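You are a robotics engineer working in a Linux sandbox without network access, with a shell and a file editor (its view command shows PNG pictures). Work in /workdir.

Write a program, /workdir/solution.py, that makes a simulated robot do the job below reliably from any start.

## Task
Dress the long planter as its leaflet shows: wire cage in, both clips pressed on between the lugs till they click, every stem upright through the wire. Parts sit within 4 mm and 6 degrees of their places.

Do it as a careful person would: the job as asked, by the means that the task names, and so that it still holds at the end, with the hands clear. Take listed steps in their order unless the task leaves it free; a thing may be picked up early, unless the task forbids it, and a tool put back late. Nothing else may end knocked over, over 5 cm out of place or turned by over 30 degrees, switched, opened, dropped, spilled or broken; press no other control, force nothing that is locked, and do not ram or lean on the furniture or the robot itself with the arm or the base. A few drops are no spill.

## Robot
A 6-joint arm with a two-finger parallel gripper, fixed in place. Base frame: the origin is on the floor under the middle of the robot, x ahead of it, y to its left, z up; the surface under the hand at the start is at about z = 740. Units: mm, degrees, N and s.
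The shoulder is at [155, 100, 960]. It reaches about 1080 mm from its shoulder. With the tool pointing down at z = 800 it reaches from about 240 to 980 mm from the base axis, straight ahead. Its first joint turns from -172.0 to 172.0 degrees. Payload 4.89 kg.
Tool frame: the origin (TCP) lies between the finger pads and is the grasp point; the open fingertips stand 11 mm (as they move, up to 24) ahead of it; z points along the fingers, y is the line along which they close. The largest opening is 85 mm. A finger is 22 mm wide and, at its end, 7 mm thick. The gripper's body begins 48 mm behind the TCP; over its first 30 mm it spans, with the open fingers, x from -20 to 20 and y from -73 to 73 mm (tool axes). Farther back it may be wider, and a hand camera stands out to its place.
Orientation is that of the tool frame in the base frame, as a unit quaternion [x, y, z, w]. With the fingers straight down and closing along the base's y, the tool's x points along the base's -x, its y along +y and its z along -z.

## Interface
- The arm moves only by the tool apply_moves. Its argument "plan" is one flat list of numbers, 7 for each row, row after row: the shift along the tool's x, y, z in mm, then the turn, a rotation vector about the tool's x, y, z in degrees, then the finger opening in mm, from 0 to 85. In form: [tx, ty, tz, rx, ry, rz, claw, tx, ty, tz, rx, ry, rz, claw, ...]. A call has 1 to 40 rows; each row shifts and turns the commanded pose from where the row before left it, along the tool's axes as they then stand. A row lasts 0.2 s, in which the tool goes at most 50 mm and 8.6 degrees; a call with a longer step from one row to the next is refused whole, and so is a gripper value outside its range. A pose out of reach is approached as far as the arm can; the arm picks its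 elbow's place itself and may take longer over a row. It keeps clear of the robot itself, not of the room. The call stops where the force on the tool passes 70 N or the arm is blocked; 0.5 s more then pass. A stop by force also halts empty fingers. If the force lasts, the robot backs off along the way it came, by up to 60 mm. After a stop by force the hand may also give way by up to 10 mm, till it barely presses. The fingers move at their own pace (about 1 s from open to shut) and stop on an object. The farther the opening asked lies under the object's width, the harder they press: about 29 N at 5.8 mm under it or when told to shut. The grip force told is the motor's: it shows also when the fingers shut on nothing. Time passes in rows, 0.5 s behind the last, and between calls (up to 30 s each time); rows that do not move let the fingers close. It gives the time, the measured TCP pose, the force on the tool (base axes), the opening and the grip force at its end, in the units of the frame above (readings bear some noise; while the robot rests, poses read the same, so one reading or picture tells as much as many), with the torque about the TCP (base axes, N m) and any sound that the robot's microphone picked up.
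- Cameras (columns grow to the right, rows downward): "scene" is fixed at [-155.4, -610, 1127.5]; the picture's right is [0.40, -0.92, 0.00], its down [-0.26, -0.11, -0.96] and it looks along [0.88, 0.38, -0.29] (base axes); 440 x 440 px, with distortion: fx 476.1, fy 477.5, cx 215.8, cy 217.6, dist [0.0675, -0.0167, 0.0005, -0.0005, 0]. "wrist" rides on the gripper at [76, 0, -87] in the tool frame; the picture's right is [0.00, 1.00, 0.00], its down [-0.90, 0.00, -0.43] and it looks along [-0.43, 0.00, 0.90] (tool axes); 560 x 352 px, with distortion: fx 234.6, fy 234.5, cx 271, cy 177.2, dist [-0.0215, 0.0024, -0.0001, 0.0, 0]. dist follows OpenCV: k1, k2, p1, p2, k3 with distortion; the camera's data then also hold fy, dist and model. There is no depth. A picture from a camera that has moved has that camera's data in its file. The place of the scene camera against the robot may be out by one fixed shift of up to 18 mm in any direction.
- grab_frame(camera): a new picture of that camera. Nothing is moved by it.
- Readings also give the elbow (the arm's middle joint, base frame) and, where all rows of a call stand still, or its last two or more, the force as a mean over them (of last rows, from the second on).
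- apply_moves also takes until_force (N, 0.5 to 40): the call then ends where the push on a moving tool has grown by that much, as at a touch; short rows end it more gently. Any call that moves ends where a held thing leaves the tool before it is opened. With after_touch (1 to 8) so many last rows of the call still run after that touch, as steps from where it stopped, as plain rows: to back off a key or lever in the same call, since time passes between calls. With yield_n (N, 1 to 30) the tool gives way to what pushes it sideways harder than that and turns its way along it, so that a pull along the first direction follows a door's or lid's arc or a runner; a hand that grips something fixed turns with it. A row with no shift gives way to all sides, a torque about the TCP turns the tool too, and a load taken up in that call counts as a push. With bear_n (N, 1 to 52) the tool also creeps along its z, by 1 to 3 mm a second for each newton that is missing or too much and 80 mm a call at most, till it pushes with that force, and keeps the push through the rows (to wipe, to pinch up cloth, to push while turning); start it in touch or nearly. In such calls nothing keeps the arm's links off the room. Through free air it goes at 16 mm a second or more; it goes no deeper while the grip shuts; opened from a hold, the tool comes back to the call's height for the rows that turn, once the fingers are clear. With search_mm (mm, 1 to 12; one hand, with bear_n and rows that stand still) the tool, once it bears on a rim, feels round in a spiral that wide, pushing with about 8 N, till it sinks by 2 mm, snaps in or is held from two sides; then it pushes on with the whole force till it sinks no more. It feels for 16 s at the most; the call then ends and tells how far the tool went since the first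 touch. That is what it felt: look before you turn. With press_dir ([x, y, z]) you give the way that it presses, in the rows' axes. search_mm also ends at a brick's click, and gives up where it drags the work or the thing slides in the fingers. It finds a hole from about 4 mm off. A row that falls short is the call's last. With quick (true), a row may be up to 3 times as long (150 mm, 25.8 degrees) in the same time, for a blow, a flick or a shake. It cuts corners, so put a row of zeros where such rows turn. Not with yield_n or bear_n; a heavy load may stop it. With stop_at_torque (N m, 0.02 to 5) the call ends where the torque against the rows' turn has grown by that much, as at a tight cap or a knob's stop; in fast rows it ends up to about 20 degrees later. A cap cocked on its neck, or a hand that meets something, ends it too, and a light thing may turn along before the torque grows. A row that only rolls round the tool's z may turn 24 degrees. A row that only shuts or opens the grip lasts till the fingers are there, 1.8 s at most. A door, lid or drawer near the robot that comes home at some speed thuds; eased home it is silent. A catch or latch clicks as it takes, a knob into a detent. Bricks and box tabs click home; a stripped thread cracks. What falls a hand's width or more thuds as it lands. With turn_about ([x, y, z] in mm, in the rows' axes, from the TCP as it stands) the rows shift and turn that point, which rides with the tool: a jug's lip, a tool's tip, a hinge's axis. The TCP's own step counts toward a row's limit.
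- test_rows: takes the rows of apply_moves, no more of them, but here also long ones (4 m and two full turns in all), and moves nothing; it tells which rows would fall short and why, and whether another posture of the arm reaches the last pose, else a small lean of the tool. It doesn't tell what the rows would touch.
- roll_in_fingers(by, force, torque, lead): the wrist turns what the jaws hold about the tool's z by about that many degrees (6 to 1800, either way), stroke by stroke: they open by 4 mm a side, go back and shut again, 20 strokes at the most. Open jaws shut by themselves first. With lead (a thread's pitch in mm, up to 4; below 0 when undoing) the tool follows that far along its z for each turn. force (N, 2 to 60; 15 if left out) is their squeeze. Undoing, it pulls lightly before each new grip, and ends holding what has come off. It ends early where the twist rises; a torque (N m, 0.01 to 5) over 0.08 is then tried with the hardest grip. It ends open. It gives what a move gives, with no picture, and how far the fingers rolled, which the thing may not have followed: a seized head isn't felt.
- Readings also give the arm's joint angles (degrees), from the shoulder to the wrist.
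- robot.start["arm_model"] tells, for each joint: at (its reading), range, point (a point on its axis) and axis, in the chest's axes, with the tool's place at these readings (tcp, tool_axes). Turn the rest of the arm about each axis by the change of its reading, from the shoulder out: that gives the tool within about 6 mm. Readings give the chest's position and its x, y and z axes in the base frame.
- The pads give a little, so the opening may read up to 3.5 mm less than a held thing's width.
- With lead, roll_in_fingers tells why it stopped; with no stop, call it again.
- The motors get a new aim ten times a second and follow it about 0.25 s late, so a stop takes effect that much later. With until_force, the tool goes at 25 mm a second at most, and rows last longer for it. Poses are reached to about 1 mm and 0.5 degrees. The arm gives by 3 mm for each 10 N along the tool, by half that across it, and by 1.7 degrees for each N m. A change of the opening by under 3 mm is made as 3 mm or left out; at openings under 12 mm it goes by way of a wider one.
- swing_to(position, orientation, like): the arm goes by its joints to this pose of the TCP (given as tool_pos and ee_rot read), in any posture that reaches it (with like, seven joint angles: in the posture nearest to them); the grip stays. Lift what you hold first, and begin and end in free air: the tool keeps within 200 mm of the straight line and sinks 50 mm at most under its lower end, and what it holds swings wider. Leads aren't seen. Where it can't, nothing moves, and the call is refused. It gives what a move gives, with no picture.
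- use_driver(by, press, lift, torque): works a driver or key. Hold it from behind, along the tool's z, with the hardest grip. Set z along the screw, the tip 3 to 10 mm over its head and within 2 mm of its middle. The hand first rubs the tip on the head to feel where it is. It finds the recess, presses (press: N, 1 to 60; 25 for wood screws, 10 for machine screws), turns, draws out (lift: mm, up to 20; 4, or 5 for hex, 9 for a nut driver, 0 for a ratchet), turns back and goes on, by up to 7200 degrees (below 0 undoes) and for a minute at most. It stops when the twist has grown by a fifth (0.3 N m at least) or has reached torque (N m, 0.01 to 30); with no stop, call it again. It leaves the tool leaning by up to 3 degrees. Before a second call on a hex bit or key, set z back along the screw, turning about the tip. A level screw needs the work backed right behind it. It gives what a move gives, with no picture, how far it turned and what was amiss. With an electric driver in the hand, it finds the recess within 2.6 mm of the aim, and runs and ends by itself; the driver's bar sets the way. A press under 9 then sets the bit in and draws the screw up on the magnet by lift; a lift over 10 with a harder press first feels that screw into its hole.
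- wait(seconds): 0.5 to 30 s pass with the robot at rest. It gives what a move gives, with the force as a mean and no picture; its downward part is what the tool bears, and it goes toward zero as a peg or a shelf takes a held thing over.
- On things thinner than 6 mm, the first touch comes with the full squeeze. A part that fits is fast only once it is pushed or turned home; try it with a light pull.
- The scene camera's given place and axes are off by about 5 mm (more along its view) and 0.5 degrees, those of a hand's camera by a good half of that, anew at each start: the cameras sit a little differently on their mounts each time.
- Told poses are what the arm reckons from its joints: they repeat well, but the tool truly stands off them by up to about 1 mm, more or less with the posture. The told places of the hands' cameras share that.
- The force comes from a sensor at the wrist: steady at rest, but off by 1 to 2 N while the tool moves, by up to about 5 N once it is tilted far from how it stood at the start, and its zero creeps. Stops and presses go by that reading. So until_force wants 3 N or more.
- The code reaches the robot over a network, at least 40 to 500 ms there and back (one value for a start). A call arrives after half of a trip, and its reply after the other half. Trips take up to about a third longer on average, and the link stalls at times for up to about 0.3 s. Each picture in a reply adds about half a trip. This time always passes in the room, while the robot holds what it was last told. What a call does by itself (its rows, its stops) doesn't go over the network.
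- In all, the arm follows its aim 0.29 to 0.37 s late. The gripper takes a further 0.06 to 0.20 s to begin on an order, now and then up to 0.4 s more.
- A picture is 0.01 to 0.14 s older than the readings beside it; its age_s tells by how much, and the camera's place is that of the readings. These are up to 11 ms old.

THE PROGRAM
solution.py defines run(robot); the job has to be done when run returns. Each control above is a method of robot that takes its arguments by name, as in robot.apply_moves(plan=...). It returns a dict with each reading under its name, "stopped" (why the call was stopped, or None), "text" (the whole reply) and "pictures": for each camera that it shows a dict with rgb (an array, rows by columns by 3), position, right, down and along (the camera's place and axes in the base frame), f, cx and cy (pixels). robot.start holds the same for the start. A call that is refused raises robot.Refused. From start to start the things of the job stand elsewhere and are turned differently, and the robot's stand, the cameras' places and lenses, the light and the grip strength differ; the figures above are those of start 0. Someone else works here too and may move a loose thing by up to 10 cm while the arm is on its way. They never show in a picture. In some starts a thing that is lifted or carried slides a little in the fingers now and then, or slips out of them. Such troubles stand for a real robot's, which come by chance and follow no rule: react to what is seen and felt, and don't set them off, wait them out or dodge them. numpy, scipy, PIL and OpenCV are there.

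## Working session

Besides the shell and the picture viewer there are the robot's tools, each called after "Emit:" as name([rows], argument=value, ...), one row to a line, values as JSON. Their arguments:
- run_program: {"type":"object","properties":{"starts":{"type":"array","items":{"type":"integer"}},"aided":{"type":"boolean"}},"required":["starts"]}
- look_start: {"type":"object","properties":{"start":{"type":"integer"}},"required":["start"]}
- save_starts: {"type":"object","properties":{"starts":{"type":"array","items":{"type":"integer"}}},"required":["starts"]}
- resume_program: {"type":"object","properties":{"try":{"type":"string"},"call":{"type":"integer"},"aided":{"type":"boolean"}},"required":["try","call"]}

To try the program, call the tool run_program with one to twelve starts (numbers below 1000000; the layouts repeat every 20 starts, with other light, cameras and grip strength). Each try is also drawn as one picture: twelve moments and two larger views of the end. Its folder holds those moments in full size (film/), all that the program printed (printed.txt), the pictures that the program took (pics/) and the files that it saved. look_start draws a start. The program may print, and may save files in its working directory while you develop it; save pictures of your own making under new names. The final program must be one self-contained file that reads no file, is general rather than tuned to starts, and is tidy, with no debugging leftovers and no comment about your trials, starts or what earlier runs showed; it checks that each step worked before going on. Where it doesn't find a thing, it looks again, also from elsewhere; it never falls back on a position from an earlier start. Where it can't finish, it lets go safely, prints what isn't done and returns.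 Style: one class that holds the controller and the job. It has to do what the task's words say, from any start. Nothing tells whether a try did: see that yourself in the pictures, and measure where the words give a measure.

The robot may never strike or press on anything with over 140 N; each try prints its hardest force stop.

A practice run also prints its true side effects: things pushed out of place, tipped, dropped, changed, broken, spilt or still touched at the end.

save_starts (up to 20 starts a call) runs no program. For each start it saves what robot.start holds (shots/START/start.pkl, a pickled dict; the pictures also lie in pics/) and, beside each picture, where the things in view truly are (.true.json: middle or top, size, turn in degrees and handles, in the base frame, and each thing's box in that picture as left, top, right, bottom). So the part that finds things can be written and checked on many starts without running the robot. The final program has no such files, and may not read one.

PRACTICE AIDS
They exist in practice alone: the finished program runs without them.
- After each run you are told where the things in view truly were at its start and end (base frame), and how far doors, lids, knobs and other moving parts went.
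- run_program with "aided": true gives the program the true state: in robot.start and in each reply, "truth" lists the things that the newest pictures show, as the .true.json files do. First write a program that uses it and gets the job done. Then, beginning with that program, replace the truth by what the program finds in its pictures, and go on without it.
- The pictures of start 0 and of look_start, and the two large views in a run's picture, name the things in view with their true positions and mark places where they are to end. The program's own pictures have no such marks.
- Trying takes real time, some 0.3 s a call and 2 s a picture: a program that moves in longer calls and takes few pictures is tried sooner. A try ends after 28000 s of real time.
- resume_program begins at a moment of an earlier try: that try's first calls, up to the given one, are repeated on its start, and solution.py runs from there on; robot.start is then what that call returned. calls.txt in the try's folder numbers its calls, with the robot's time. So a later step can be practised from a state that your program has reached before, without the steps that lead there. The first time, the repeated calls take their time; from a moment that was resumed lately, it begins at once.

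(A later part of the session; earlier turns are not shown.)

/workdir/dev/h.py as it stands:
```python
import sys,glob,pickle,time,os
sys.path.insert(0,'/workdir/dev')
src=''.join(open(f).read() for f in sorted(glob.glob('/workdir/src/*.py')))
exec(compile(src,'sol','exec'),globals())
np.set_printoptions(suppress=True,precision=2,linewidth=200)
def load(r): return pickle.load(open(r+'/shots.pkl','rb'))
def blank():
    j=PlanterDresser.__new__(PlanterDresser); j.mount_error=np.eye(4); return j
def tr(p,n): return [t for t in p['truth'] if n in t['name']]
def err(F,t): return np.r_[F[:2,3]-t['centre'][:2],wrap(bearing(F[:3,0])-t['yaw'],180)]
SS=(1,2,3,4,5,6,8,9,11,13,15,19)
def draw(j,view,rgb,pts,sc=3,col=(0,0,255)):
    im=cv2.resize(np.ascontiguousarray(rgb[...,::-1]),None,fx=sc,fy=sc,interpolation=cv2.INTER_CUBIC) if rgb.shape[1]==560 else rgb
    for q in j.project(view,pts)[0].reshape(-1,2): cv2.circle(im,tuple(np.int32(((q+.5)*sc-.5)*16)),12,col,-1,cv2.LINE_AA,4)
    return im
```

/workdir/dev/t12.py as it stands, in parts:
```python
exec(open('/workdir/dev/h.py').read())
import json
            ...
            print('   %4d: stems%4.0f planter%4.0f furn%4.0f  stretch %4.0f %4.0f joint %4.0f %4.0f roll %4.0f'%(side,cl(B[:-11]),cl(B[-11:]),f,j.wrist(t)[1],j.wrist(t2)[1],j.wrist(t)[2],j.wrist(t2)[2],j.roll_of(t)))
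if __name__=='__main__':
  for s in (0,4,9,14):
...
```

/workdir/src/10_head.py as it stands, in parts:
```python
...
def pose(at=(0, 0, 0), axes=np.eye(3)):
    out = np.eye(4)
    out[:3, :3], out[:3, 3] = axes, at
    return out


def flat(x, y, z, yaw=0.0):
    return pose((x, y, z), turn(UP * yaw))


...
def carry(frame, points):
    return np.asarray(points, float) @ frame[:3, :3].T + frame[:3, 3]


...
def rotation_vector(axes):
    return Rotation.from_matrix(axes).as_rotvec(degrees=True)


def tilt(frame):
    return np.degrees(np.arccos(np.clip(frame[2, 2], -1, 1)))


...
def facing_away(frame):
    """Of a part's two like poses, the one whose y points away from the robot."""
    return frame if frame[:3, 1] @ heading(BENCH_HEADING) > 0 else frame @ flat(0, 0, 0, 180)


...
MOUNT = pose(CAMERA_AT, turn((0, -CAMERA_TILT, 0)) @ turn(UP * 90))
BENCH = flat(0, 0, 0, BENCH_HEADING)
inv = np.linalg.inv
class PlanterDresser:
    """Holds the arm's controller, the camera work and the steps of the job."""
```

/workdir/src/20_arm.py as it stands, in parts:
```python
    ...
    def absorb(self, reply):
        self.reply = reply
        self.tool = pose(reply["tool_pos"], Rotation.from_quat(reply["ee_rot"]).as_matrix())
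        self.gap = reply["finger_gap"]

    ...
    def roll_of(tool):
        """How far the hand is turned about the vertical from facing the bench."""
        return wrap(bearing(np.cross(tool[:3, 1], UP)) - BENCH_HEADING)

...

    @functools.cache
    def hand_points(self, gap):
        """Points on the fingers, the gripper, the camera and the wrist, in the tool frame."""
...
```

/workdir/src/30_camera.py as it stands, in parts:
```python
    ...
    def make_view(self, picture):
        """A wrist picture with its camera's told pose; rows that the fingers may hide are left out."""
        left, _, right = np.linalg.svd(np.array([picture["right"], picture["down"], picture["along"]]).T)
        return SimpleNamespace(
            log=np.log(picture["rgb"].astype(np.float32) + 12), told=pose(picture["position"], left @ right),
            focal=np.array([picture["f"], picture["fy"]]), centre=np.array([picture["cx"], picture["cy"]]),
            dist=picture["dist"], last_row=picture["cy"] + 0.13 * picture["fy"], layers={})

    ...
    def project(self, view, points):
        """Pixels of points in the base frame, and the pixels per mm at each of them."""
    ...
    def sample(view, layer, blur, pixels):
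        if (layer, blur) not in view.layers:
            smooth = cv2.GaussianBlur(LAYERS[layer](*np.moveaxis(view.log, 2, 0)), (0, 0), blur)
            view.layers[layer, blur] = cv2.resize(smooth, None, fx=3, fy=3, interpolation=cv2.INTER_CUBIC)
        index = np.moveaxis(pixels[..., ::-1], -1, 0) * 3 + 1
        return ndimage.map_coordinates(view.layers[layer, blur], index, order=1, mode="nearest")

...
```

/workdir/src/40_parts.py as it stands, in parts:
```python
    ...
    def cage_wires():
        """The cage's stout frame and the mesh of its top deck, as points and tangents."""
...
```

```bash
cd /workdir; cat > dev/lg.py <<'EOF'
exec(open('/workdir/dev/h.py').read())
import json
from PIL import Image
def LOG(r): return pickle.load(open(f'/workdir/runs/{r}/log.pkl','rb'))
def toolof(e): return pose(e['tool_pos'],Rotation.from_quat(e['ee_rot']).as_matrix())
def pic(r,n):
    d=json.load(open(f'/workdir/runs/{r}/pics/{n:03d}_wrist.json')); d['rgb']=np.array(Image.open(f'/workdir/runs/{r}/pics/{n:03d}_wrist.png').convert('RGB')); return d
def state(e):
    j=blank(); j.wires=j.cage_wires(); j.__dict__.update(pickle.loads(e['state'])); return j
def sheet(ims,cols,path='/workdir/v/a.png'):
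    ims=list(ims); ims+= [np.zeros_like(ims[0])]*(-len(ims)%cols)
    cv2.imwrite(path,np.vstack([np.hstack(ims[i:i+cols]) for i in range(0,len(ims),cols)]))
def label(im,t):
    im=np.ascontiguousarray(im); cv2.putText(im,t,(4,14),0,.5,(0,255,255),1,cv2.LINE_AA); return im
def show(items,sc=1,cols=3,crop=None):
    o=[]
    for r,n in items:
        im=pic(r,n)['rgb'][...,::-1]
        if crop: im=im[crop[1]:crop[3],crop[0]:crop[2]]
        o.append(label(cv2.resize(im,None,fx=sc,fy=sc,interpolation=cv2.INTER_CUBIC),f'{r} {n}'))
    sheet(o,cols)
def dump(r,a=0,b=9999,what=None):
    for e in LOG(r):
        if a<=e['n']<=b:
            o='%3d %-38s'%(e['n'],e['where'].replace('attempt<','').replace('move<','')[:38])
            if e['tool_pos']:
                T=toolof(e); o+=' uvz %6.1f %6.1f %6.1f r%4.0f s%3.0f F%s g%.1f %s %s'%(*carry(inv(BENCH),T[:3,3]),PlanterDresser.roll_of(T),180-tilt(T),np.round(e['force']).astype(int),e['finger_gap'],(e['stopped'] or '')[:60],''.join(e['heard']))
            if what and e['truth']:
                o+=' '+' '.join('%s y%d t%d'%(np.round(carry(inv(BENCH),t['centre'])).astype(int),t['yaw'],t['tilt']) for t in e['truth'] if what in t['name'])
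            print(o)
if __name__=='__main__' and len(sys.argv)>1 and sys.argv[0].endswith('lg.py'):
    a=sys.argv
    if a[1]=='d': dump(a[2],int(a[3]),int(a[4]),a[5] if len(a)>5 else None)
    if a[1]=='s': show([(x.split(':')[0],int(n)) for x in a[2].split() for n in x.split(':')[1].split(',')],float(a[3]),int(a[4]),eval(a[5]) if len(a)>5 else None)
EOF
python3 dev/lg.py d 014_start6 10 45 cage; python3 dev/lg.py d 014_start1 15 60 clip
```

```text
 10 snap<look<learn_camera<set_cage        [496 227 790] y-133 t0
 11 travel<look<learn_camera<set_cage      uvz  492.8  249.8  976.9 r  90 s  4 F[0 0 0] g85.3   [496 227 790] y-133 t0
 12 snap<look<learn_camera<set_cage        [496 227 790] y-133 t0
 13 travel<look<overviews<sightings<find<s uvz  570.7  218.8 1198.0 r   0 s  2 F[ 0 -1  0] g85.3   [496 227 790] y-133 t0
 14 snap<look<overviews<sightings<find<set [496 227 790] y-133 t0
 15 travel<look<find<set_cage              uvz  736.0  234.6  977.7 r   0 s 14 F[0 0 0] g85.3   [496 227 790] y-133 t0
 16 snap<look<find<set_cage                [496 227 790] y-133 t0
 17 travel<pick_up<set_cage                uvz  495.9  227.1  922.9 r   1 s  0 F[0 0 0] g85.3   [496 227 790] y-133 t0
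 18 snap<pick_up<set_cage                  [496 227 790] y-133 t0
 19 pick_up<set_cage                       uvz  495.7  227.1  902.1 r   2 s  0 F[0 0 1] g66.4   [496 227 790] y-133 t0
 20 feel<pick_up<set_cage                  uvz  495.8  226.2  842.4 r   1 s  0 F[0 0 0] g66.4   [496 227 790] y-133 t0
 21 grip<pick_up<set_cage                  uvz  495.8  226.1  842.8 r   1 s  0 F[0 0 3] g47.5   [495 226 790] y-134 t0
 22 travel<set_cage                        uvz  684.2  236.5  939.4 r   6 s  0 F[ 0  0 -1] g47.5   [684 237 886] y-129 t0
 23 snap<set_cage                          [684 237 886] y-129 t0
 24 feel<set_cage                          uvz  684.8  236.6  922.1 r   6 s  0 F[ 0  0 -1] g47.2 stopped in row 6: the force on the tool changed by as much a  [685 231 864] y-129 t7
 25 grip<set_cage                          uvz  684.8  236.7  922.4 r   6 s  0 F[ 0  0 -1] g62.1   [685 234 833] y-129 t19
 26 set_cage                               uvz  683.4  235.8 1002.6 r   6 s  0 F[0 0 0] g62.1   [685 234 833] y-129 t19
 27 snap<set_cage                          [685 234 833] y-129 t19
 28 travel<look<overviews<sightings<find<s uvz  572.0  219.4 1197.9 r   0 s  2 F[0 0 0] g62.1   [685 234 833] y-129 t19
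 29 snap<look<overviews<sightings<find<set [685 234 833] y-129 t19
 30 travel<look<find<set_clip              uvz  535.6  441.5  983.8 r  -0 s 14 F[0 0 0] g62.1   [685 234 833] y-129 t19
 31 snap<look<find<set_clip                [685 234 833] y-129 t19
 32 travel<pick_up<set_clip                uvz  490.7  444.1  881.1 r  93 s  3 F[ 6 -4 34] g83.2   [685 234 833] y-129 t19
 33 snap<pick_up<set_clip                  [685 234 833] y-129 t19
 34 pick_up<set_clip                       uvz  481.5  446.7  852.3 r  93 s  4 F[ 5  7 54] g62.1   [685 234 833] y-129 t19
 35 feel<pick_up<set_clip                  uvz  483.6  447.1  850.6 r  94 s  4 F[2 1 3] g45.6 stopped in row 1: the force on the tool changed by as much a  [685 234 833] y-129 t19
 36 grip<pick_up<set_clip                  uvz  483.0  447.0  850.7 r  94 s  4 F[-1  0  1] g33.5   [685 234 833] y-129 t19
 37 pick_up<set_clip                       uvz  483.2  447.1  911.1 r  94 s  4 F[0 0 0] g33.5   [685 234 833] y-129 t19
 38 travel<look<overviews<sightings<find<s uvz  571.3  218.1 1197.0 r  -0 s  2 F[0 0 0] g33.5   [685 234 833] y-129 t19
 39 snap<look<overviews<sightings<find<set [685 234 833] y-129 t19
 40 travel<look<find<set_clip              uvz  535.1  442.0  988.2 r  -0 s 14 F[0 0 0] g33.5   [685 234 833] y-129 t19
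 41 snap<look<find<set_clip                [685 234 833] y-129 t19
 42 travel<pick_up<set_clip                uvz  485.4  442.4  864.2 r  92 s  0 F[1 0 1] g85.3   [685 234 833] y-129 t19
 43 snap<pick_up<set_clip                  [685 234 833] y-129 t19
 44 pick_up<set_clip                       uvz  484.1  443.2  843.6 r  93 s  0 F[0 0 0] g34.0   [685 234 833] y-129 t19
 45 feel<pick_up<set_clip                  uvz  485.4  443.4  809.3 r  93 s  0 F[-1  0  1] g34.0 stopped in row 4: the force on the tool changed by as much a  [685 234 833] y-129 t19
 15 travel<look<find<set_cage              uvz  738.5  208.9  978.9 r  -0 s 14 F[0 0 0] g85.1   [481 433 756] y-32 t0
 16 snap<look<find<set_cage                [481 433 756] y-32 t0
 17 travel<pick_up<set_cage                uvz  514.0  214.2  921.6 r   9 s  0 F[0 0 1] g85.1   [481 433 756] y-32 t0
 18 snap<pick_up<set_cage                  [481 433 756] y-32 t0
 19 pick_up<set_cage                       uvz  514.7  213.5  902.4 r   9 s  0 F[0 0 0] g66.2   [481 433 756] y-32 t0
 20 feel<pick_up<set_cage                  uvz  514.3  213.7  841.9 r   9 s  0 F[0 1 0] g66.2   [481 433 756] y-32 t0
 21 grip<pick_up<set_cage                  uvz  514.1  214.2  842.2 r   9 s  0 F[0 0 1] g47.4   [481 433 756] y-32 t0
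 22 travel<set_cage                        uvz  687.2  211.1  938.6 r   8 s  0 F[ 0  0 -1] g47.4   [481 433 756] y-32 t0
 23 snap<set_cage                          [481 433 756] y-32 t0
 24 feel<set_cage                          uvz  687.2  211.4  848.7 r   8 s  0 F[ 0  1 -1] g47.4 stopped in row 19: the force on the tool changed by as much   [481 433 756] y-32 t0
 25 grip<set_cage                          uvz  686.5  211.1  849.0 r   8 s  0 F[0 0 0] g62.2   [481 433 756] y-32 t0
 26 set_cage                               uvz  686.0  211.4  929.3 r   8 s  0 F[ 0  0 -1] g62.2   [481 433 756] y-32 t0
 27 snap<set_cage                          [481 433 756] y-32 t0
 28 travel<look<overviews<sightings<find<s uvz  571.6  220.2 1197.6 r  -0 s  2 F[ 0  0 -1] g62.2   [481 433 756] y-32 t0
 29 snap<look<overviews<sightings<find<set [481 433 756] y-32 t0
 30 travel<look<find<set_clip              uvz  534.1  431.1  984.7 r   0 s 14 F[-1  0  0] g62.2   [481 433 756] y-32 t0
 31 snap<look<find<set_clip                [481 433 756] y-32 t0
 32 travel<pick_up<set_clip                uvz  481.9  431.0  862.7 r 102 s  0 F[0 0 0] g85.1   [481 433 756] y-32 t0
 33 snap<pick_up<set_clip                  [481 433 756] y-32 t0
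 34 pick_up<set_clip                       uvz  482.7  430.8  843.9 r 102 s  0 F[0 0 0] g34.4   [481 433 756] y-32 t0
 35 feel<pick_up<set_clip                  uvz  482.0  430.8  783.7 r 102 s  0 F[0 0 0] g34.4   [481 433 756] y-32 t0
 36 grip<pick_up<set_clip                  uvz  482.1  430.8  783.9 r 102 s  0 F[0 0 0] g14.1   [482 433 757] y-34 t0
 37 travel<set_clip                        uvz  673.7  316.7  883.2 r   7 s  0 F[0 0 0] g14.1   [675 317 856] y-128 t1
 38 snap<set_clip                          [675 317 856] y-128 t1
 39 feel<set_clip                          uvz  675.4  316.9  862.7 r   8 s  0 F[ 1 -2 17] g14.1   [677 317 836] y-127 t5
 40 grip<set_clip                          uvz  675.3  316.9  862.7 r   8 s  0 F[0 0 0] g34.0   [677 317 836] y-127 t5
 41 set_clip                               uvz  673.8  316.9  933.2 r   8 s  0 F[0 0 0] g34.0   [677 317 836] y-127 t5
 42 snap<set_clip                          [677 317 836] y-127 t5
 43 travel<look<overviews<sightings<find<s uvz  570.8  219.8 1197.6 r  -0 s  2 F[0 0 0] g34.0   [677 317 836] y-127 t5
 44 snap<look<overviews<sightings<find<set [677 317 836] y-127 t5
 45 travel<look<find<set_clip              uvz  509.2   -2.3  988.6 r  -0 s 14 F[ 0  0 -1] g34.0   [677 317 836] y-127 t5
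 46 snap<look<find<set_clip                [677 317 836] y-127 t5
 47 travel<pick_up<set_clip                uvz  458.1   -7.8  864.0 r -87 s  1 F[0 0 0] g85.1   [677 317 836] y-127 t5
 48 snap<pick_up<set_clip                  [677 317 836] y-127 t5
 49 pick_up<set_clip                       uvz  458.8   -7.1  842.8 r -87 s  0 F[0 0 0] g34.0   [677 317 836] y-127 t5
 50 feel<pick_up<set_clip                  uvz  458.1   -6.9  783.6 r -87 s  0 F[0 0 0] g34.0   [677 317 836] y-127 t5
 51 grip<pick_up<set_clip                  uvz  458.0   -6.9  783.5 r -87 s  0 F[0 0 0] g14.1   [677 317 836] y-127 t5
 52 travel<set_clip                        uvz  700.7  107.0  884.4 r   7 s  1 F[0 0 0] g14.1   [677 317 836] y-127 t5
 53 snap<set_clip                          [677 317 836] y-127 t5
 54 feel<set_clip                          uvz  701.2  107.3  857.6 r   7 s  1 F[-1  3 14] g14.1  heard: snap [677 317 836] y-127 t5
 55 grip<set_clip                          uvz  701.2  107.3  857.6 r   7 s  1 F[0 0 0] g34.0   [677 317 836] y-127 t5
 56 set_clip                               uvz  701.0  107.2  932.0 r   8 s  0 F[ 0  0 -1] g34.0   [677 317 836] y-127 t5
 57 snap<set_clip                          [677 317 836] y-127 t5
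```

View /workdir/runs/014_start0/film.png

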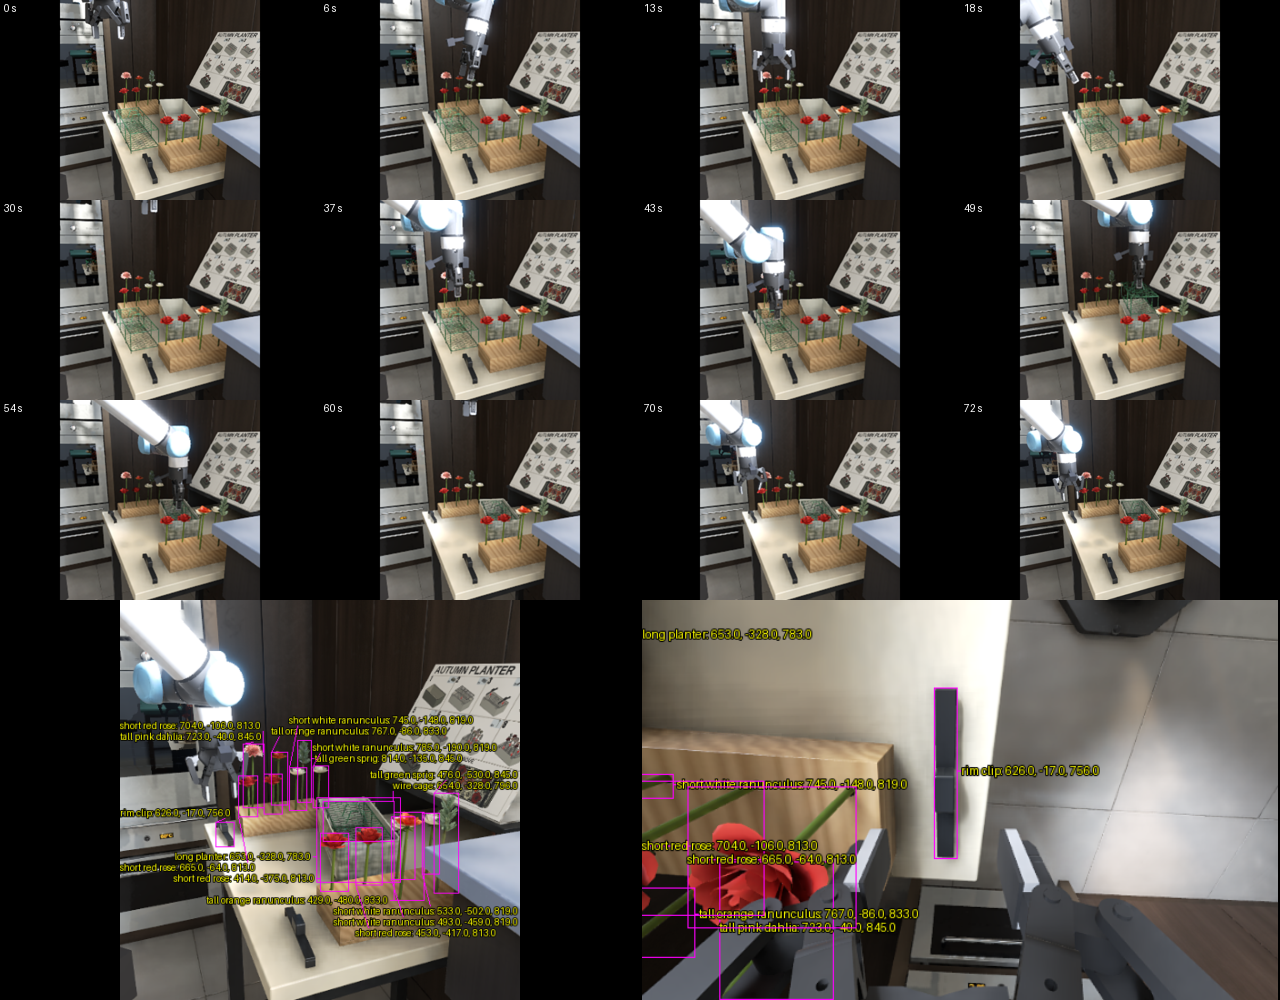

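```bash
cd /workdir; for s in 2 4 5 7; do echo == $s; python3 dev/lg.py d 014_start$s 20 99 clip | grep -E "feel<set_clip|grip<set_clip|travel<set_clip|grip<pick_up<set_clip|heard" | cut -c1-220; done; python3 dev/lg.py s "014_start1:23,27,33,38,42 014_start6:23" 1.3 3
```

```text
== 2
 36 grip<pick_up<set_clip                  uvz  462.9  437.6  783.0 r  92 s  0 F[0 0 1] g14.0   [463 438 757] y-43 t0
 37 travel<set_clip                        uvz  680.0  349.0  882.5 r  -0 s  0 F[0 0 0] g14.0   [680 349 856] y-135 t0
 39 feel<set_clip                          uvz  681.3  349.0  862.7 r  -0 s  1 F[-2  0 20] g14.0   [681 349 837] y-135 t6
 40 grip<set_clip                          uvz  681.1  348.9  862.8 r  -0 s  1 F[0 1 0] g34.1   [681 349 837] y-135 t6
 53 grip<pick_up<set_clip                  uvz  507.6  -13.1  783.1 r-125 s  0 F[0 0 1] g14.0   [681 349 837] y-135 t6
 54 travel<set_clip                        uvz  679.7  138.2  883.0 r  -0 s  0 F[0 0 0] g14.0   [681 349 837] y-135 t6
 56 feel<set_clip                          uvz  680.4  137.6  858.1 r  -0 s  0 F[-1 -1 15] g14.0  heard: snap [680 347 832] y-135 t0
 57 grip<set_clip                          uvz  680.4  137.2  857.4 r  -0 s  0 F[0 0 1] g34.1   [680 347 832] y-135 t0
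== 4
 36 grip<pick_up<set_clip                  uvz  484.2  435.4  827.8 r 100 s  0 F[-1  2  1] g33.9   [485 436 756] y-36 t0
 46 grip<pick_up<set_clip                  uvz  484.3  435.4  821.5 r 100 s  0 F[-1  1  1] g33.9   [485 436 756] y-36 t0
 56 grip<pick_up<set_clip                  uvz  485.1  435.9  816.9 r 100 s  0 F[0 2 1] g34.6   [485 436 756] y-36 t0
 66 grip<pick_up<set_clip                  uvz  484.8  435.7  784.1 r 100 s  0 F[0 0 0] g14.1   [485 436 757] y-36 t0
 67 travel<set_clip                        uvz  714.0  323.6  884.9 r -15 s  0 F[0 0 0] g14.1   [715 323 857] y-150 t0
 69 feel<set_clip                          uvz  713.5  322.9  859.2 r -15 s  0 F[-4  2 16] g14.1   [714 322 832] y-150 t1
 70 grip<set_clip                          uvz  713.3  322.7  859.4 r -15 s  0 F[0 0 0] g33.9   [713 322 832] y-150 t0
 81 grip<pick_up<set_clip                  uvz  495.5  -10.8  783.8 r-100 s  0 F[0 0 0] g14.1   [713 322 832] y-150 t0
 82 travel<set_clip                        uvz  659.0  120.8  882.5 r -15 s  0 F[0 0 0] g14.1   [713 322 832] y-150 t0
 84 feel<set_clip                          uvz  659.0  119.9  858.9 r -15 s  0 F[-2  1 14] g14.1   [713 322 832] y-150 t0
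 85 grip<set_clip                          uvz  659.1  119.9  859.1 r -15 s  0 F[0 0 0] g33.9   [713 322 832] y-150 t0
== 5
 36 grip<pick_up<set_clip                  uvz  470.0  445.1  783.8 r  97 s  0 F[0 0 0] g14.0   [470 444 757] y-38 t0
 37 travel<set_clip                        uvz  656.5  323.4  883.3 r  -3 s  0 F[0 0 0] g14.0   [655 323 856] y-138 t0
 39 feel<set_clip                          uvz  656.6  322.2  858.9 r  -3 s  0 F[-3 -1 15] g14.0   [655 322 832] y-138 t0
 40 grip<set_clip                          uvz  656.6  322.0  859.2 r  -3 s  0 F[0 0 1] g34.1   [655 322 832] y-138 t0
 51 grip<pick_up<set_clip                  uvz  493.6   11.4  783.7 r -86 s  0 F[0 0 0] g14.0   [655 322 832] y-138 t0
 52 travel<set_clip                        uvz  647.3  113.8  883.7 r  -3 s  1 F[1 0 0] g14.0   [655 322 832] y-138 t0
 54 feel<set_clip                          uvz  648.6  113.3  863.2 r  -3 s  0 F[-1 -2 24] g14.0   [655 322 832] y-138 t0
 55 grip<set_clip                          uvz  648.3  113.3  863.2 r  -3 s  0 F[0 0 0] g34.1   [655 322 832] y-138 t0
== 7
 36 grip<pick_up<set_clip                  uvz  451.6  452.1  783.4 r  83 s  0 F[0 0 0] g13.9   [452 452 757] y-52 t0
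 37 travel<set_clip                        uvz  680.9  343.9  882.4 r  -1 s  0 F[1 0 0] g13.9   [681 344 856] y-136 t0
 39 feel<set_clip                          uvz  681.5  343.7  858.3 r  -1 s  1 F[-2  1 12] g13.9   [682 344 832] y-136 t0
 40 grip<set_clip                          uvz  681.9  343.4  857.6 r  -1 s  0 F[0 0 0] g33.9   [682 344 832] y-136 t0
 51 grip<pick_up<set_clip                  uvz  499.9   12.5  784.0 r-101 s  1 F[0 0 0] g13.9   [682 344 832] y-136 t0
 52 travel<set_clip                        uvz  679.8  135.2  882.6 r  -1 s  1 F[0 0 0] g13.9   [682 344 832] y-136 t0
 54 feel<set_clip                          uvz  678.9  134.1  858.8 r  -0 s  1 F[-6  4 16] g13.9   [682 344 832] y-136 t0
 55 grip<set_clip                          uvz  679.5  134.6  858.6 r  -0 s  1 F[0 0 0] g33.9   [682 344 832] y-136 t0Traceback (most recent call last):
  File "/workdir/dev/lg.py", line 34, in <module>
    if a[1]=='s': show([(x.split(':')[0],int(n)) for x in a[2].split() for n in x.split(':')[1].split(',')],float(a[3]),int(a[4]),eval(a[5]) if len(a)>5 else None)
                  ~~~~^^^^^^^^^^^^^^^^^^^^^^^^^^^^^^^^^^^^^^^^^^^^^^^^^^^^^^^^^^^^^^^^^^^^^^^^^^^^^^^^^^^^^^^^^^^^^^^^^^^^^^^^^^^^^^^^^^^^^^^^^^^^^^^^^^^^^^^^^^^^^
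  File "/workdir/dev/lg.py", line 18, in show
    im=pic(r,n)['rgb'][...,::-1]
       ~~~^^^^^
  File "/workdir/dev/lg.py", line 7, in pic
    d=json.load(open(f'/workdir/runs/{r}/pics/{n:03d}_wrist.json')); d['rgb']=np.array(Image.open(f'/workdir/runs/{r}/pics/{n:03d}_wrist.png').convert('RGB')); return d
                ~~~~^^^^^^^^^^^^^^^^^^^^^^^^^^^^^^^^^^^^^^^^^^^^^^
FileNotFoundError: [Errno 2] No such file or directory: '/workdir/runs/014_start1/pics/027_wrist.json'
```

View /workdir/v/a.png

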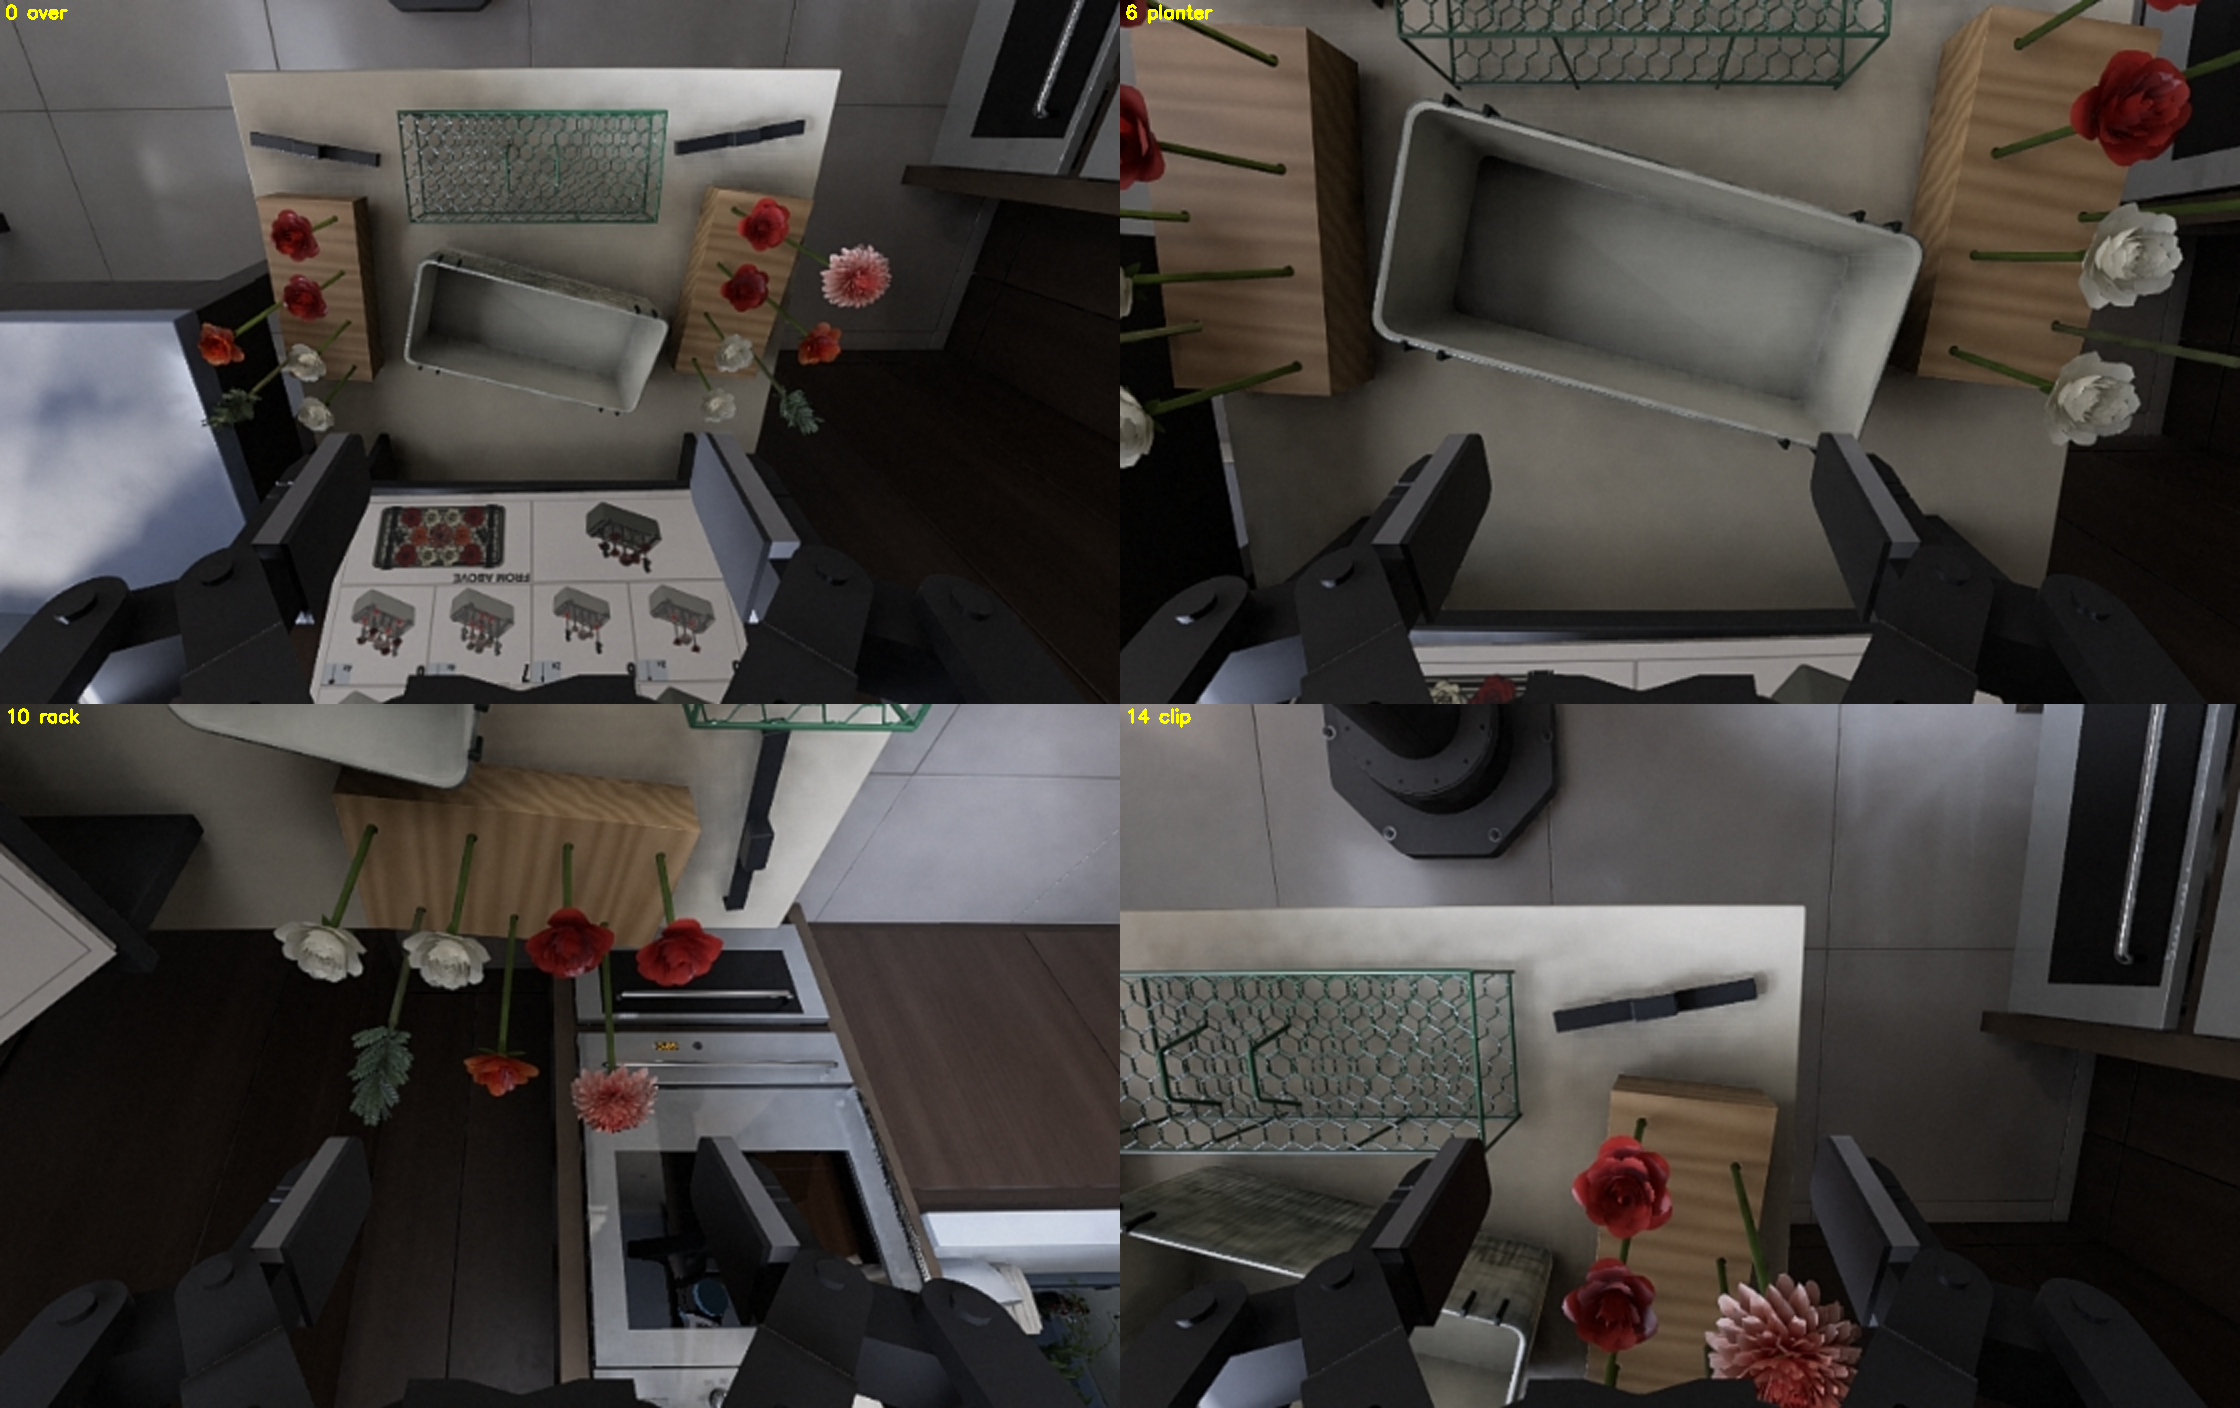

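```bash
cd /workdir; ls runs/014_start1/pics | grep png | tr '\n' ' '; grep -c . runs/014_start1/calls.txt; grep grab runs/014_start1/calls.txt | cut -d' ' -f1 | tr '\n' ' '; ls runs/014_start4/pics | grep png | tr '\n' ' ';grep grab runs/014_start4/calls.txt | cut -d' ' -f1 | tr '\n' ' '
```

```text
000_scene.png 000_wrist.png 002_wrist.png 005_wrist.png 007_wrist.png 010_wrist.png 012_wrist.png 015_wrist.png 018_wrist.png 020_wrist.png 023_wrist.png 029_wrist.png 034_wrist.png 037_wrist.png 039_wrist.png 042_wrist.png 049_wrist.png 054_wrist.png 056_wrist.png 059_wrist.png 062_wrist.png 069_wrist.png 074_wrist.png 57
2 4 6 8 10 12 14 16 18 23 27 29 31 33 38 42 44 46 48 53 57 000_scene.png 000_wrist.png 002_wrist.png 005_wrist.png 007_wrist.png 010_wrist.png 012_wrist.png 015_wrist.png 018_wrist.png 020_wrist.png 023_wrist.png 030_wrist.png 035_wrist.png 038_wrist.png 040_wrist.png 043_wrist.png 051_wrist.png 053_wrist.png 056_wrist.png 064_wrist.png 066_wrist.png 069_wrist.png 076_wrist.png 079_wrist.png 081_wrist.png 088_wrist.png 093_wrist.png 095_wrist.png 097_wrist.png 100_wrist.png 106_wrist.png 110_wrist.png 2 4 6 8 10 12 14 16 18 23 27 29 31 33 39 41 43 49 51 53 59 61 63 68 72 74 76 78 83 87 
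```

```bash
cd /workdir; python3 - <<'EOF'
p='dev/lg.py'; s=open(p).read()
s=s.replace('''def LOG(r): return''','''@functools.cache
def LOG(r): return''')
s=s.replace('''    d=json.load(open(f'/workdir/runs/{r}/pics/{n:03d}_wrist.json')); d['rgb']=np.array(Image.open(f'/workdir/runs/{r}/pics/{n:03d}_wrist.png').convert('RGB')); return d''',
'''    fs=sorted(glob.glob(f'/workdir/runs/{r}/pics/*_wrist.png'),key=lambda f:int(f.split('/')[-1].split('_')[0])); ns=[e['n'] for e in LOG(r) if e['call']=='grab_frame']
    f=fs[len(fs)-len(ns)+ns.index(n)]
    d=json.load(open(f[:-3]+'json')); d['rgb']=np.array(Image.open(f).convert('RGB')); return d''')
open(p,'w').write(s)
EOF
python3 dev/lg.py s "014_start1:23,27,33,38,42 014_start6:23" 1.2 3
```

```text
(no output)
```

View /workdir/v/a.png

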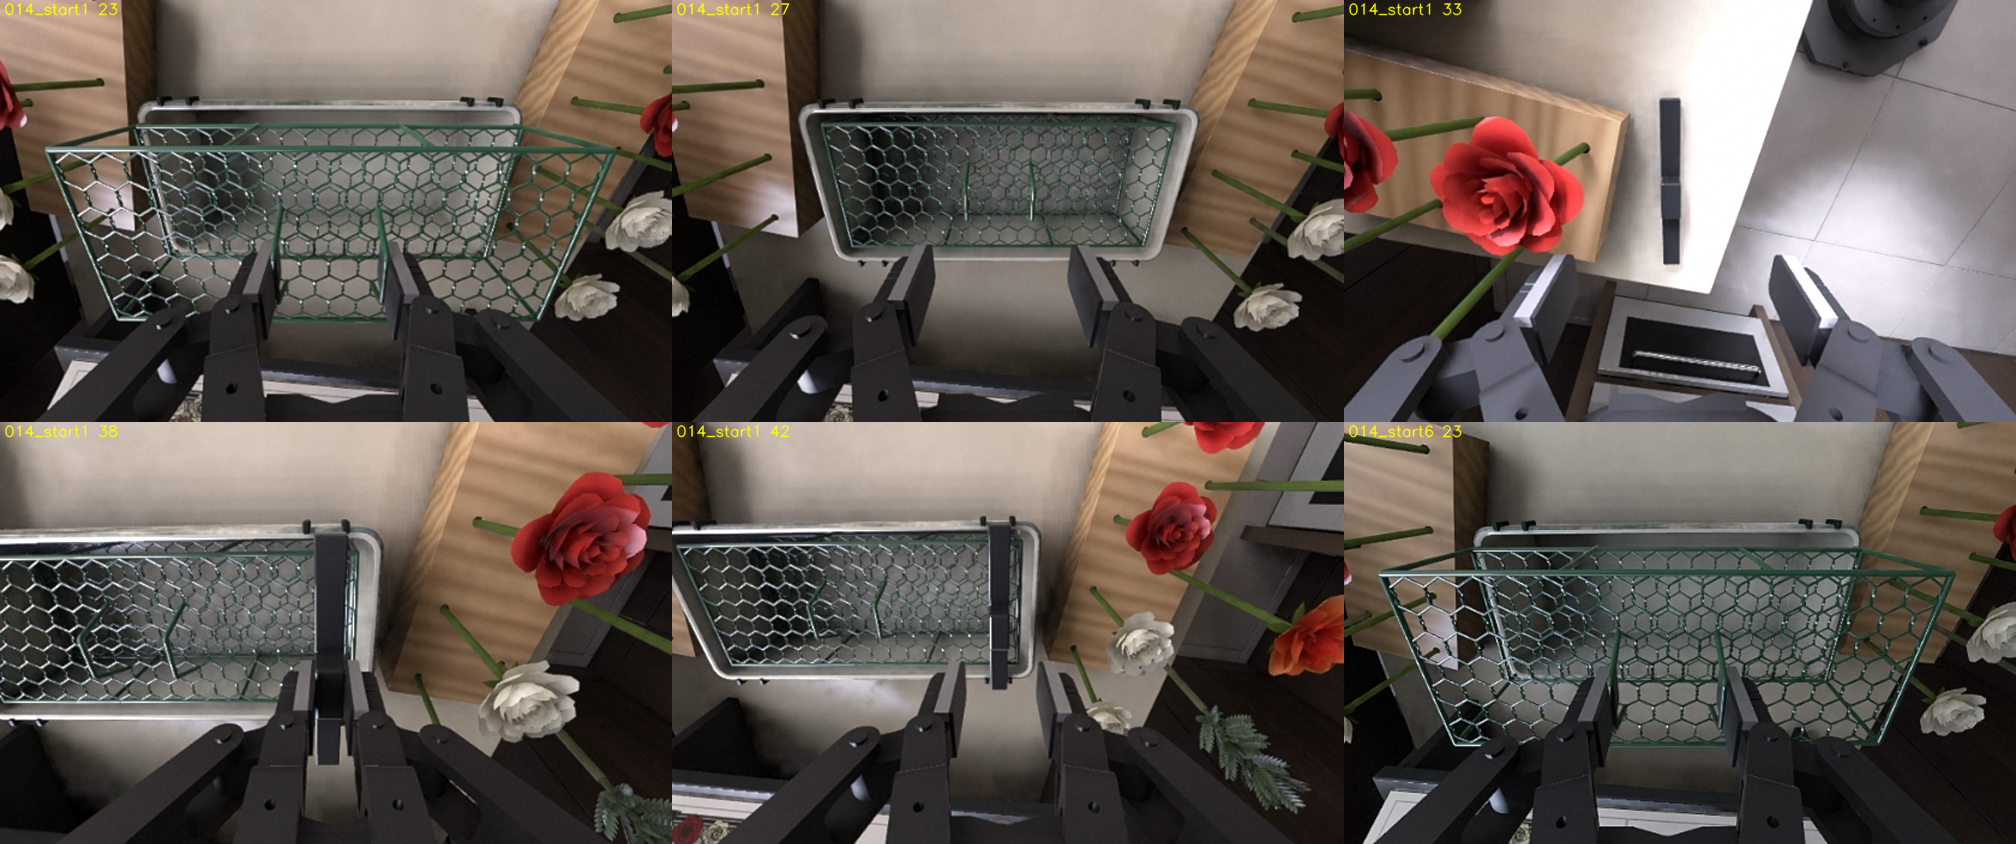

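```bash
cd /workdir; cat > dev/t13.py <<'EOF'
exec(open('/workdir/dev/lg.py').read())
o=[]
for r,n,c in (('014_start1',38,(230,50,330,125)),('014_start2',38,(230,50,330,125)),('014_start5',53,(220,50,320,125)),('014_start1',27,(100,60,200,135)),('014_start1',27,(350,60,450,135)),('014_start1',27,(120,180,220,255))):
    im=pic(r,n)['rgb'][c[1]:c[3],c[0]:c[2],::-1]; o.append(cv2.resize(im,None,fx=6,fy=6,interpolation=cv2.INTER_CUBIC))
sheet(o,3)
EOF
python3 dev/t13.py
```

```text
(no output)
```

View /workdir/v/a.png

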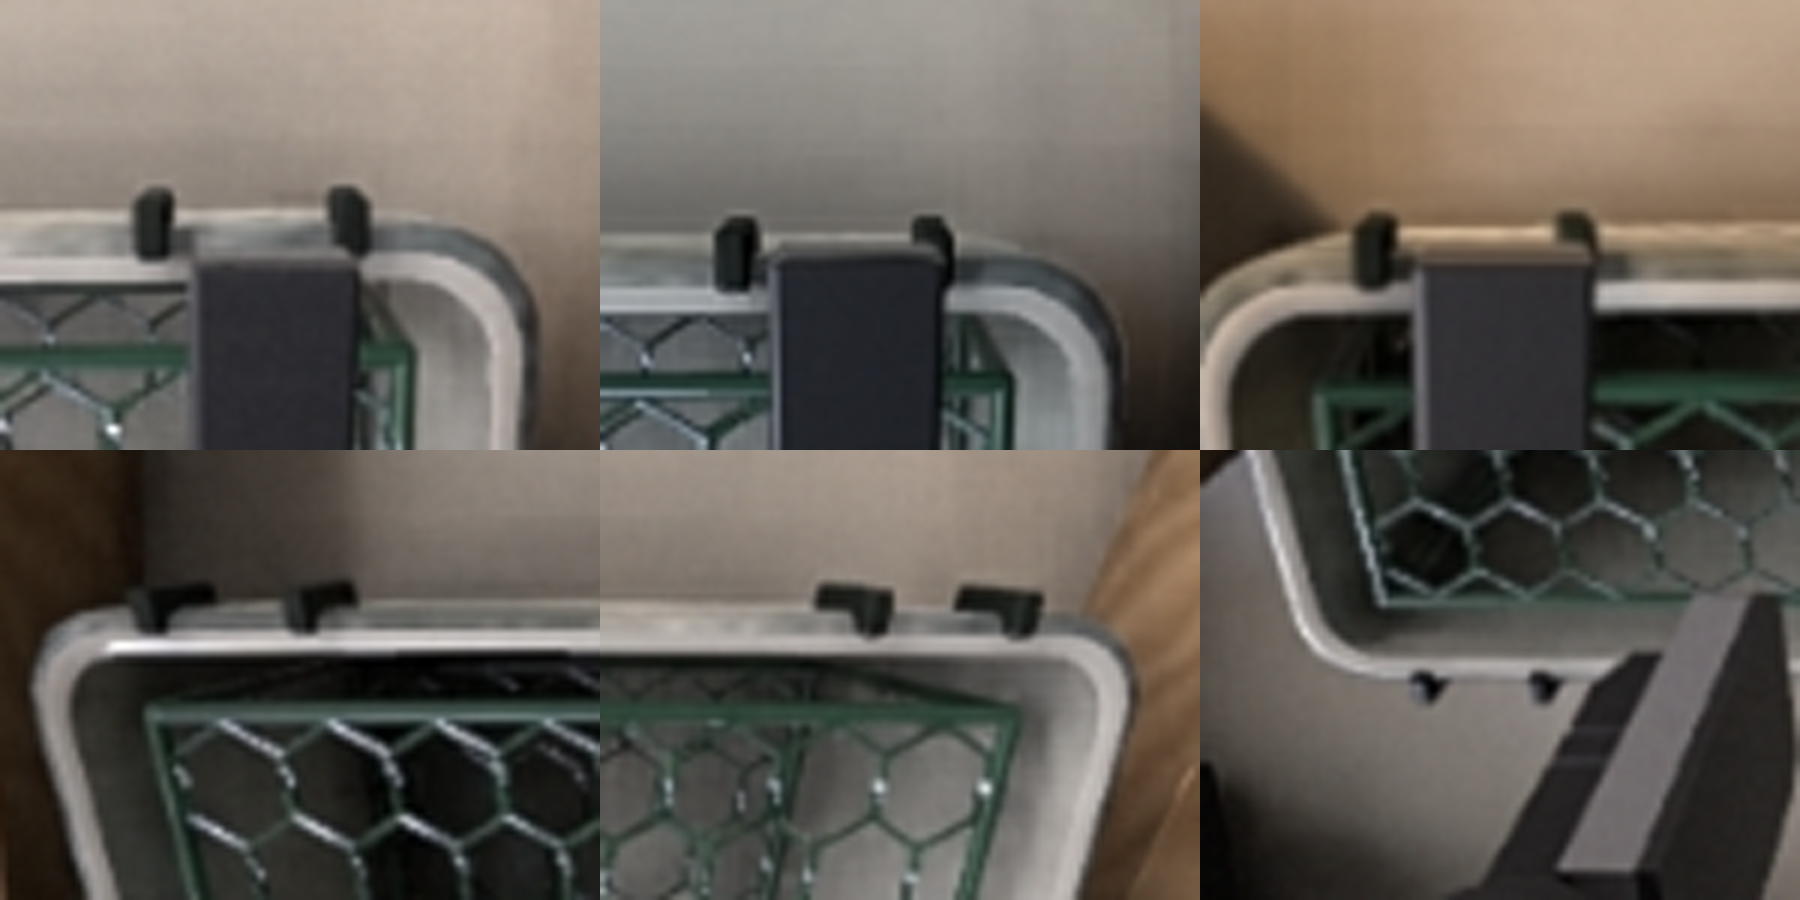

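```bash
cd /workdir; cat > dev/t13.py <<'EOF'
exec(open('/workdir/dev/lg.py').read())
def profile(j,v,pts): return j.sample(v,'grey',0.5,j.project(v,pts)[0])
for s in (1,2,4,5,7):
    r=f'014_start{s}'
    for e in LOG(r):
        if e['where']=='snap<set_clip' and e['n']>1 and LOG(r)[e['n']-2]['where'].startswith('attempt<move<travel'):
            j=state(e); v=j.make_view(pic(r,e['n'])); P=j.planter; tool=v.told@inv(MOUNT)
            t=tr(e,'planter')[0]; T=facing_away(flat(*t['centre'][:2],740,t['yaw']))
            side=np.sign((inv(P)@tool)[0,3]); xs=np.arange(-16,16.01,.1)
            g=profile(j,v,carry(P,np.c_[side*105.2+xs,0*xs-62.5,0*xs+84.7])); d=np.maximum(np.median(g)-g-.5,0)
            a,b=[(xs[m]*d[m]).sum()/d[m].sum() for m in (xs<0,xs>0)]
            ys=np.arange(-12,12.01,.1); g=profile(j,v,carry(tool,np.c_[0*ys+55,ys,0*ys+27.5])); 
            print(s,e['n'],'side',side,'mount',j.mount_error[:3,3],rotation_vector(j.mount_error[:3,:3]),'truth in P',(inv(P)@T)[:2,3],'lugs %.1f %.1f mid %.2f'%(a,b,(a+b)/2),'tool in P',(inv(P)@tool)[:2,3]-[side*105.2,0], 'px of tool plane',j.project(v,carry(tool,[[65,-7,27.5],[65,7,27.5]]))[0].ravel())
EOF
python3 dev/t13.py
```

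```text
1 38 side -1.0 mount [-1.95  1.68 -2.58] [-0.03  0.01  0.04] truth in P [-0.95 -1.45] lugs -9.1 10.5 mid 0.66 tool in P [-0.34  0.25] px of tool plane [260.26  90.35 289.73  90.34]
1 53 side 1.0 mount [-1.95  1.68 -2.58] [-0.03  0.01  0.04] truth in P [-0.95 -1.45] lugs -10.5 9.3 mid -0.62 tool in P [ 1.19 -0.88] px of tool plane [260.26  90.35 289.73  90.34]
2 38 side -1.0 mount [-0.46  0.35 -1.07] [0.07 0.09 0.06] truth in P [1.43 0.63] lugs -10.2 9.9 mid -0.12 tool in P [-0.6  -1.13] px of tool plane [256.58  92.5  286.44  92.49]
2 55 side 1.0 mount [-0.46  0.35 -1.07] [0.07 0.09 0.06] truth in P [1.43 0.63] lugs nan 9.4 mid nan tool in P [-0.14 -0.6 ] px of tool plane [256.58  92.5  286.44  92.49]
4 68 side -1.0 mount [ 2.96  0.1  -1.58] [0.14 0.16 0.07] truth in P [ 1.23 -0.18] lugs -8.9 10.7 mid 0.93 tool in P [-0.14  0.8 ] px of tool plane [249.09  93.7  278.8   93.68]
4 83 side 1.0 mount [ 2.96  0.1  -1.58] [0.14 0.16 0.07] truth in P [ 1.23 -0.18] lugs -10.3 9.5 mid -0.40 tool in P [-0.57  0.37] px of tool plane [249.09  93.7  278.8   93.68]
5 38 side -1.0 mount [ 0.7  -0.51  2.43] [ 0.03 -0.21 -0.05] truth in P [ 1.59 -0.07] lugs -10.0 9.7 mid -0.15 tool in P [-0.6  -0.58] px of tool plane [254.97  91.4  285.82  91.38]
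5 53 side 1.0 mount [ 0.7  -0.51  2.43] [ 0.03 -0.21 -0.05] truth in P [ 1.59 -0.07] lugs -10.5 10.1 mid -0.18 tool in P [-1.52 -0.62] px of tool plane [254.97  91.4  285.82  91.38]
7 38 side -1.0 mount [-0.07 -0.63 -2.01] [-0.16 -0.03 -0.22] truth in P [ 0.5  -0.07] lugs -10.3 nan mid nan tool in P [ 1.04 -1.53] px of tool plane [256.74  94.14 286.39  94.25]
7 53 side 1.0 mount [-0.07 -0.63 -2.01] [-0.16 -0.03 -0.22] truth in P [ 0.5  -0.07] lugs -10.5 9.5 mid -0.49 tool in P [-1.1  -0.73] px of tool plane [256.74  94.14 286.39  94.25]/workdir/dev/t13.py:11: RuntimeWarning: invalid value encountered in scalar divide
  a,b=[(xs[m]*d[m]).sum()/d[m].sum() for m in (xs<0,xs>0)]
```

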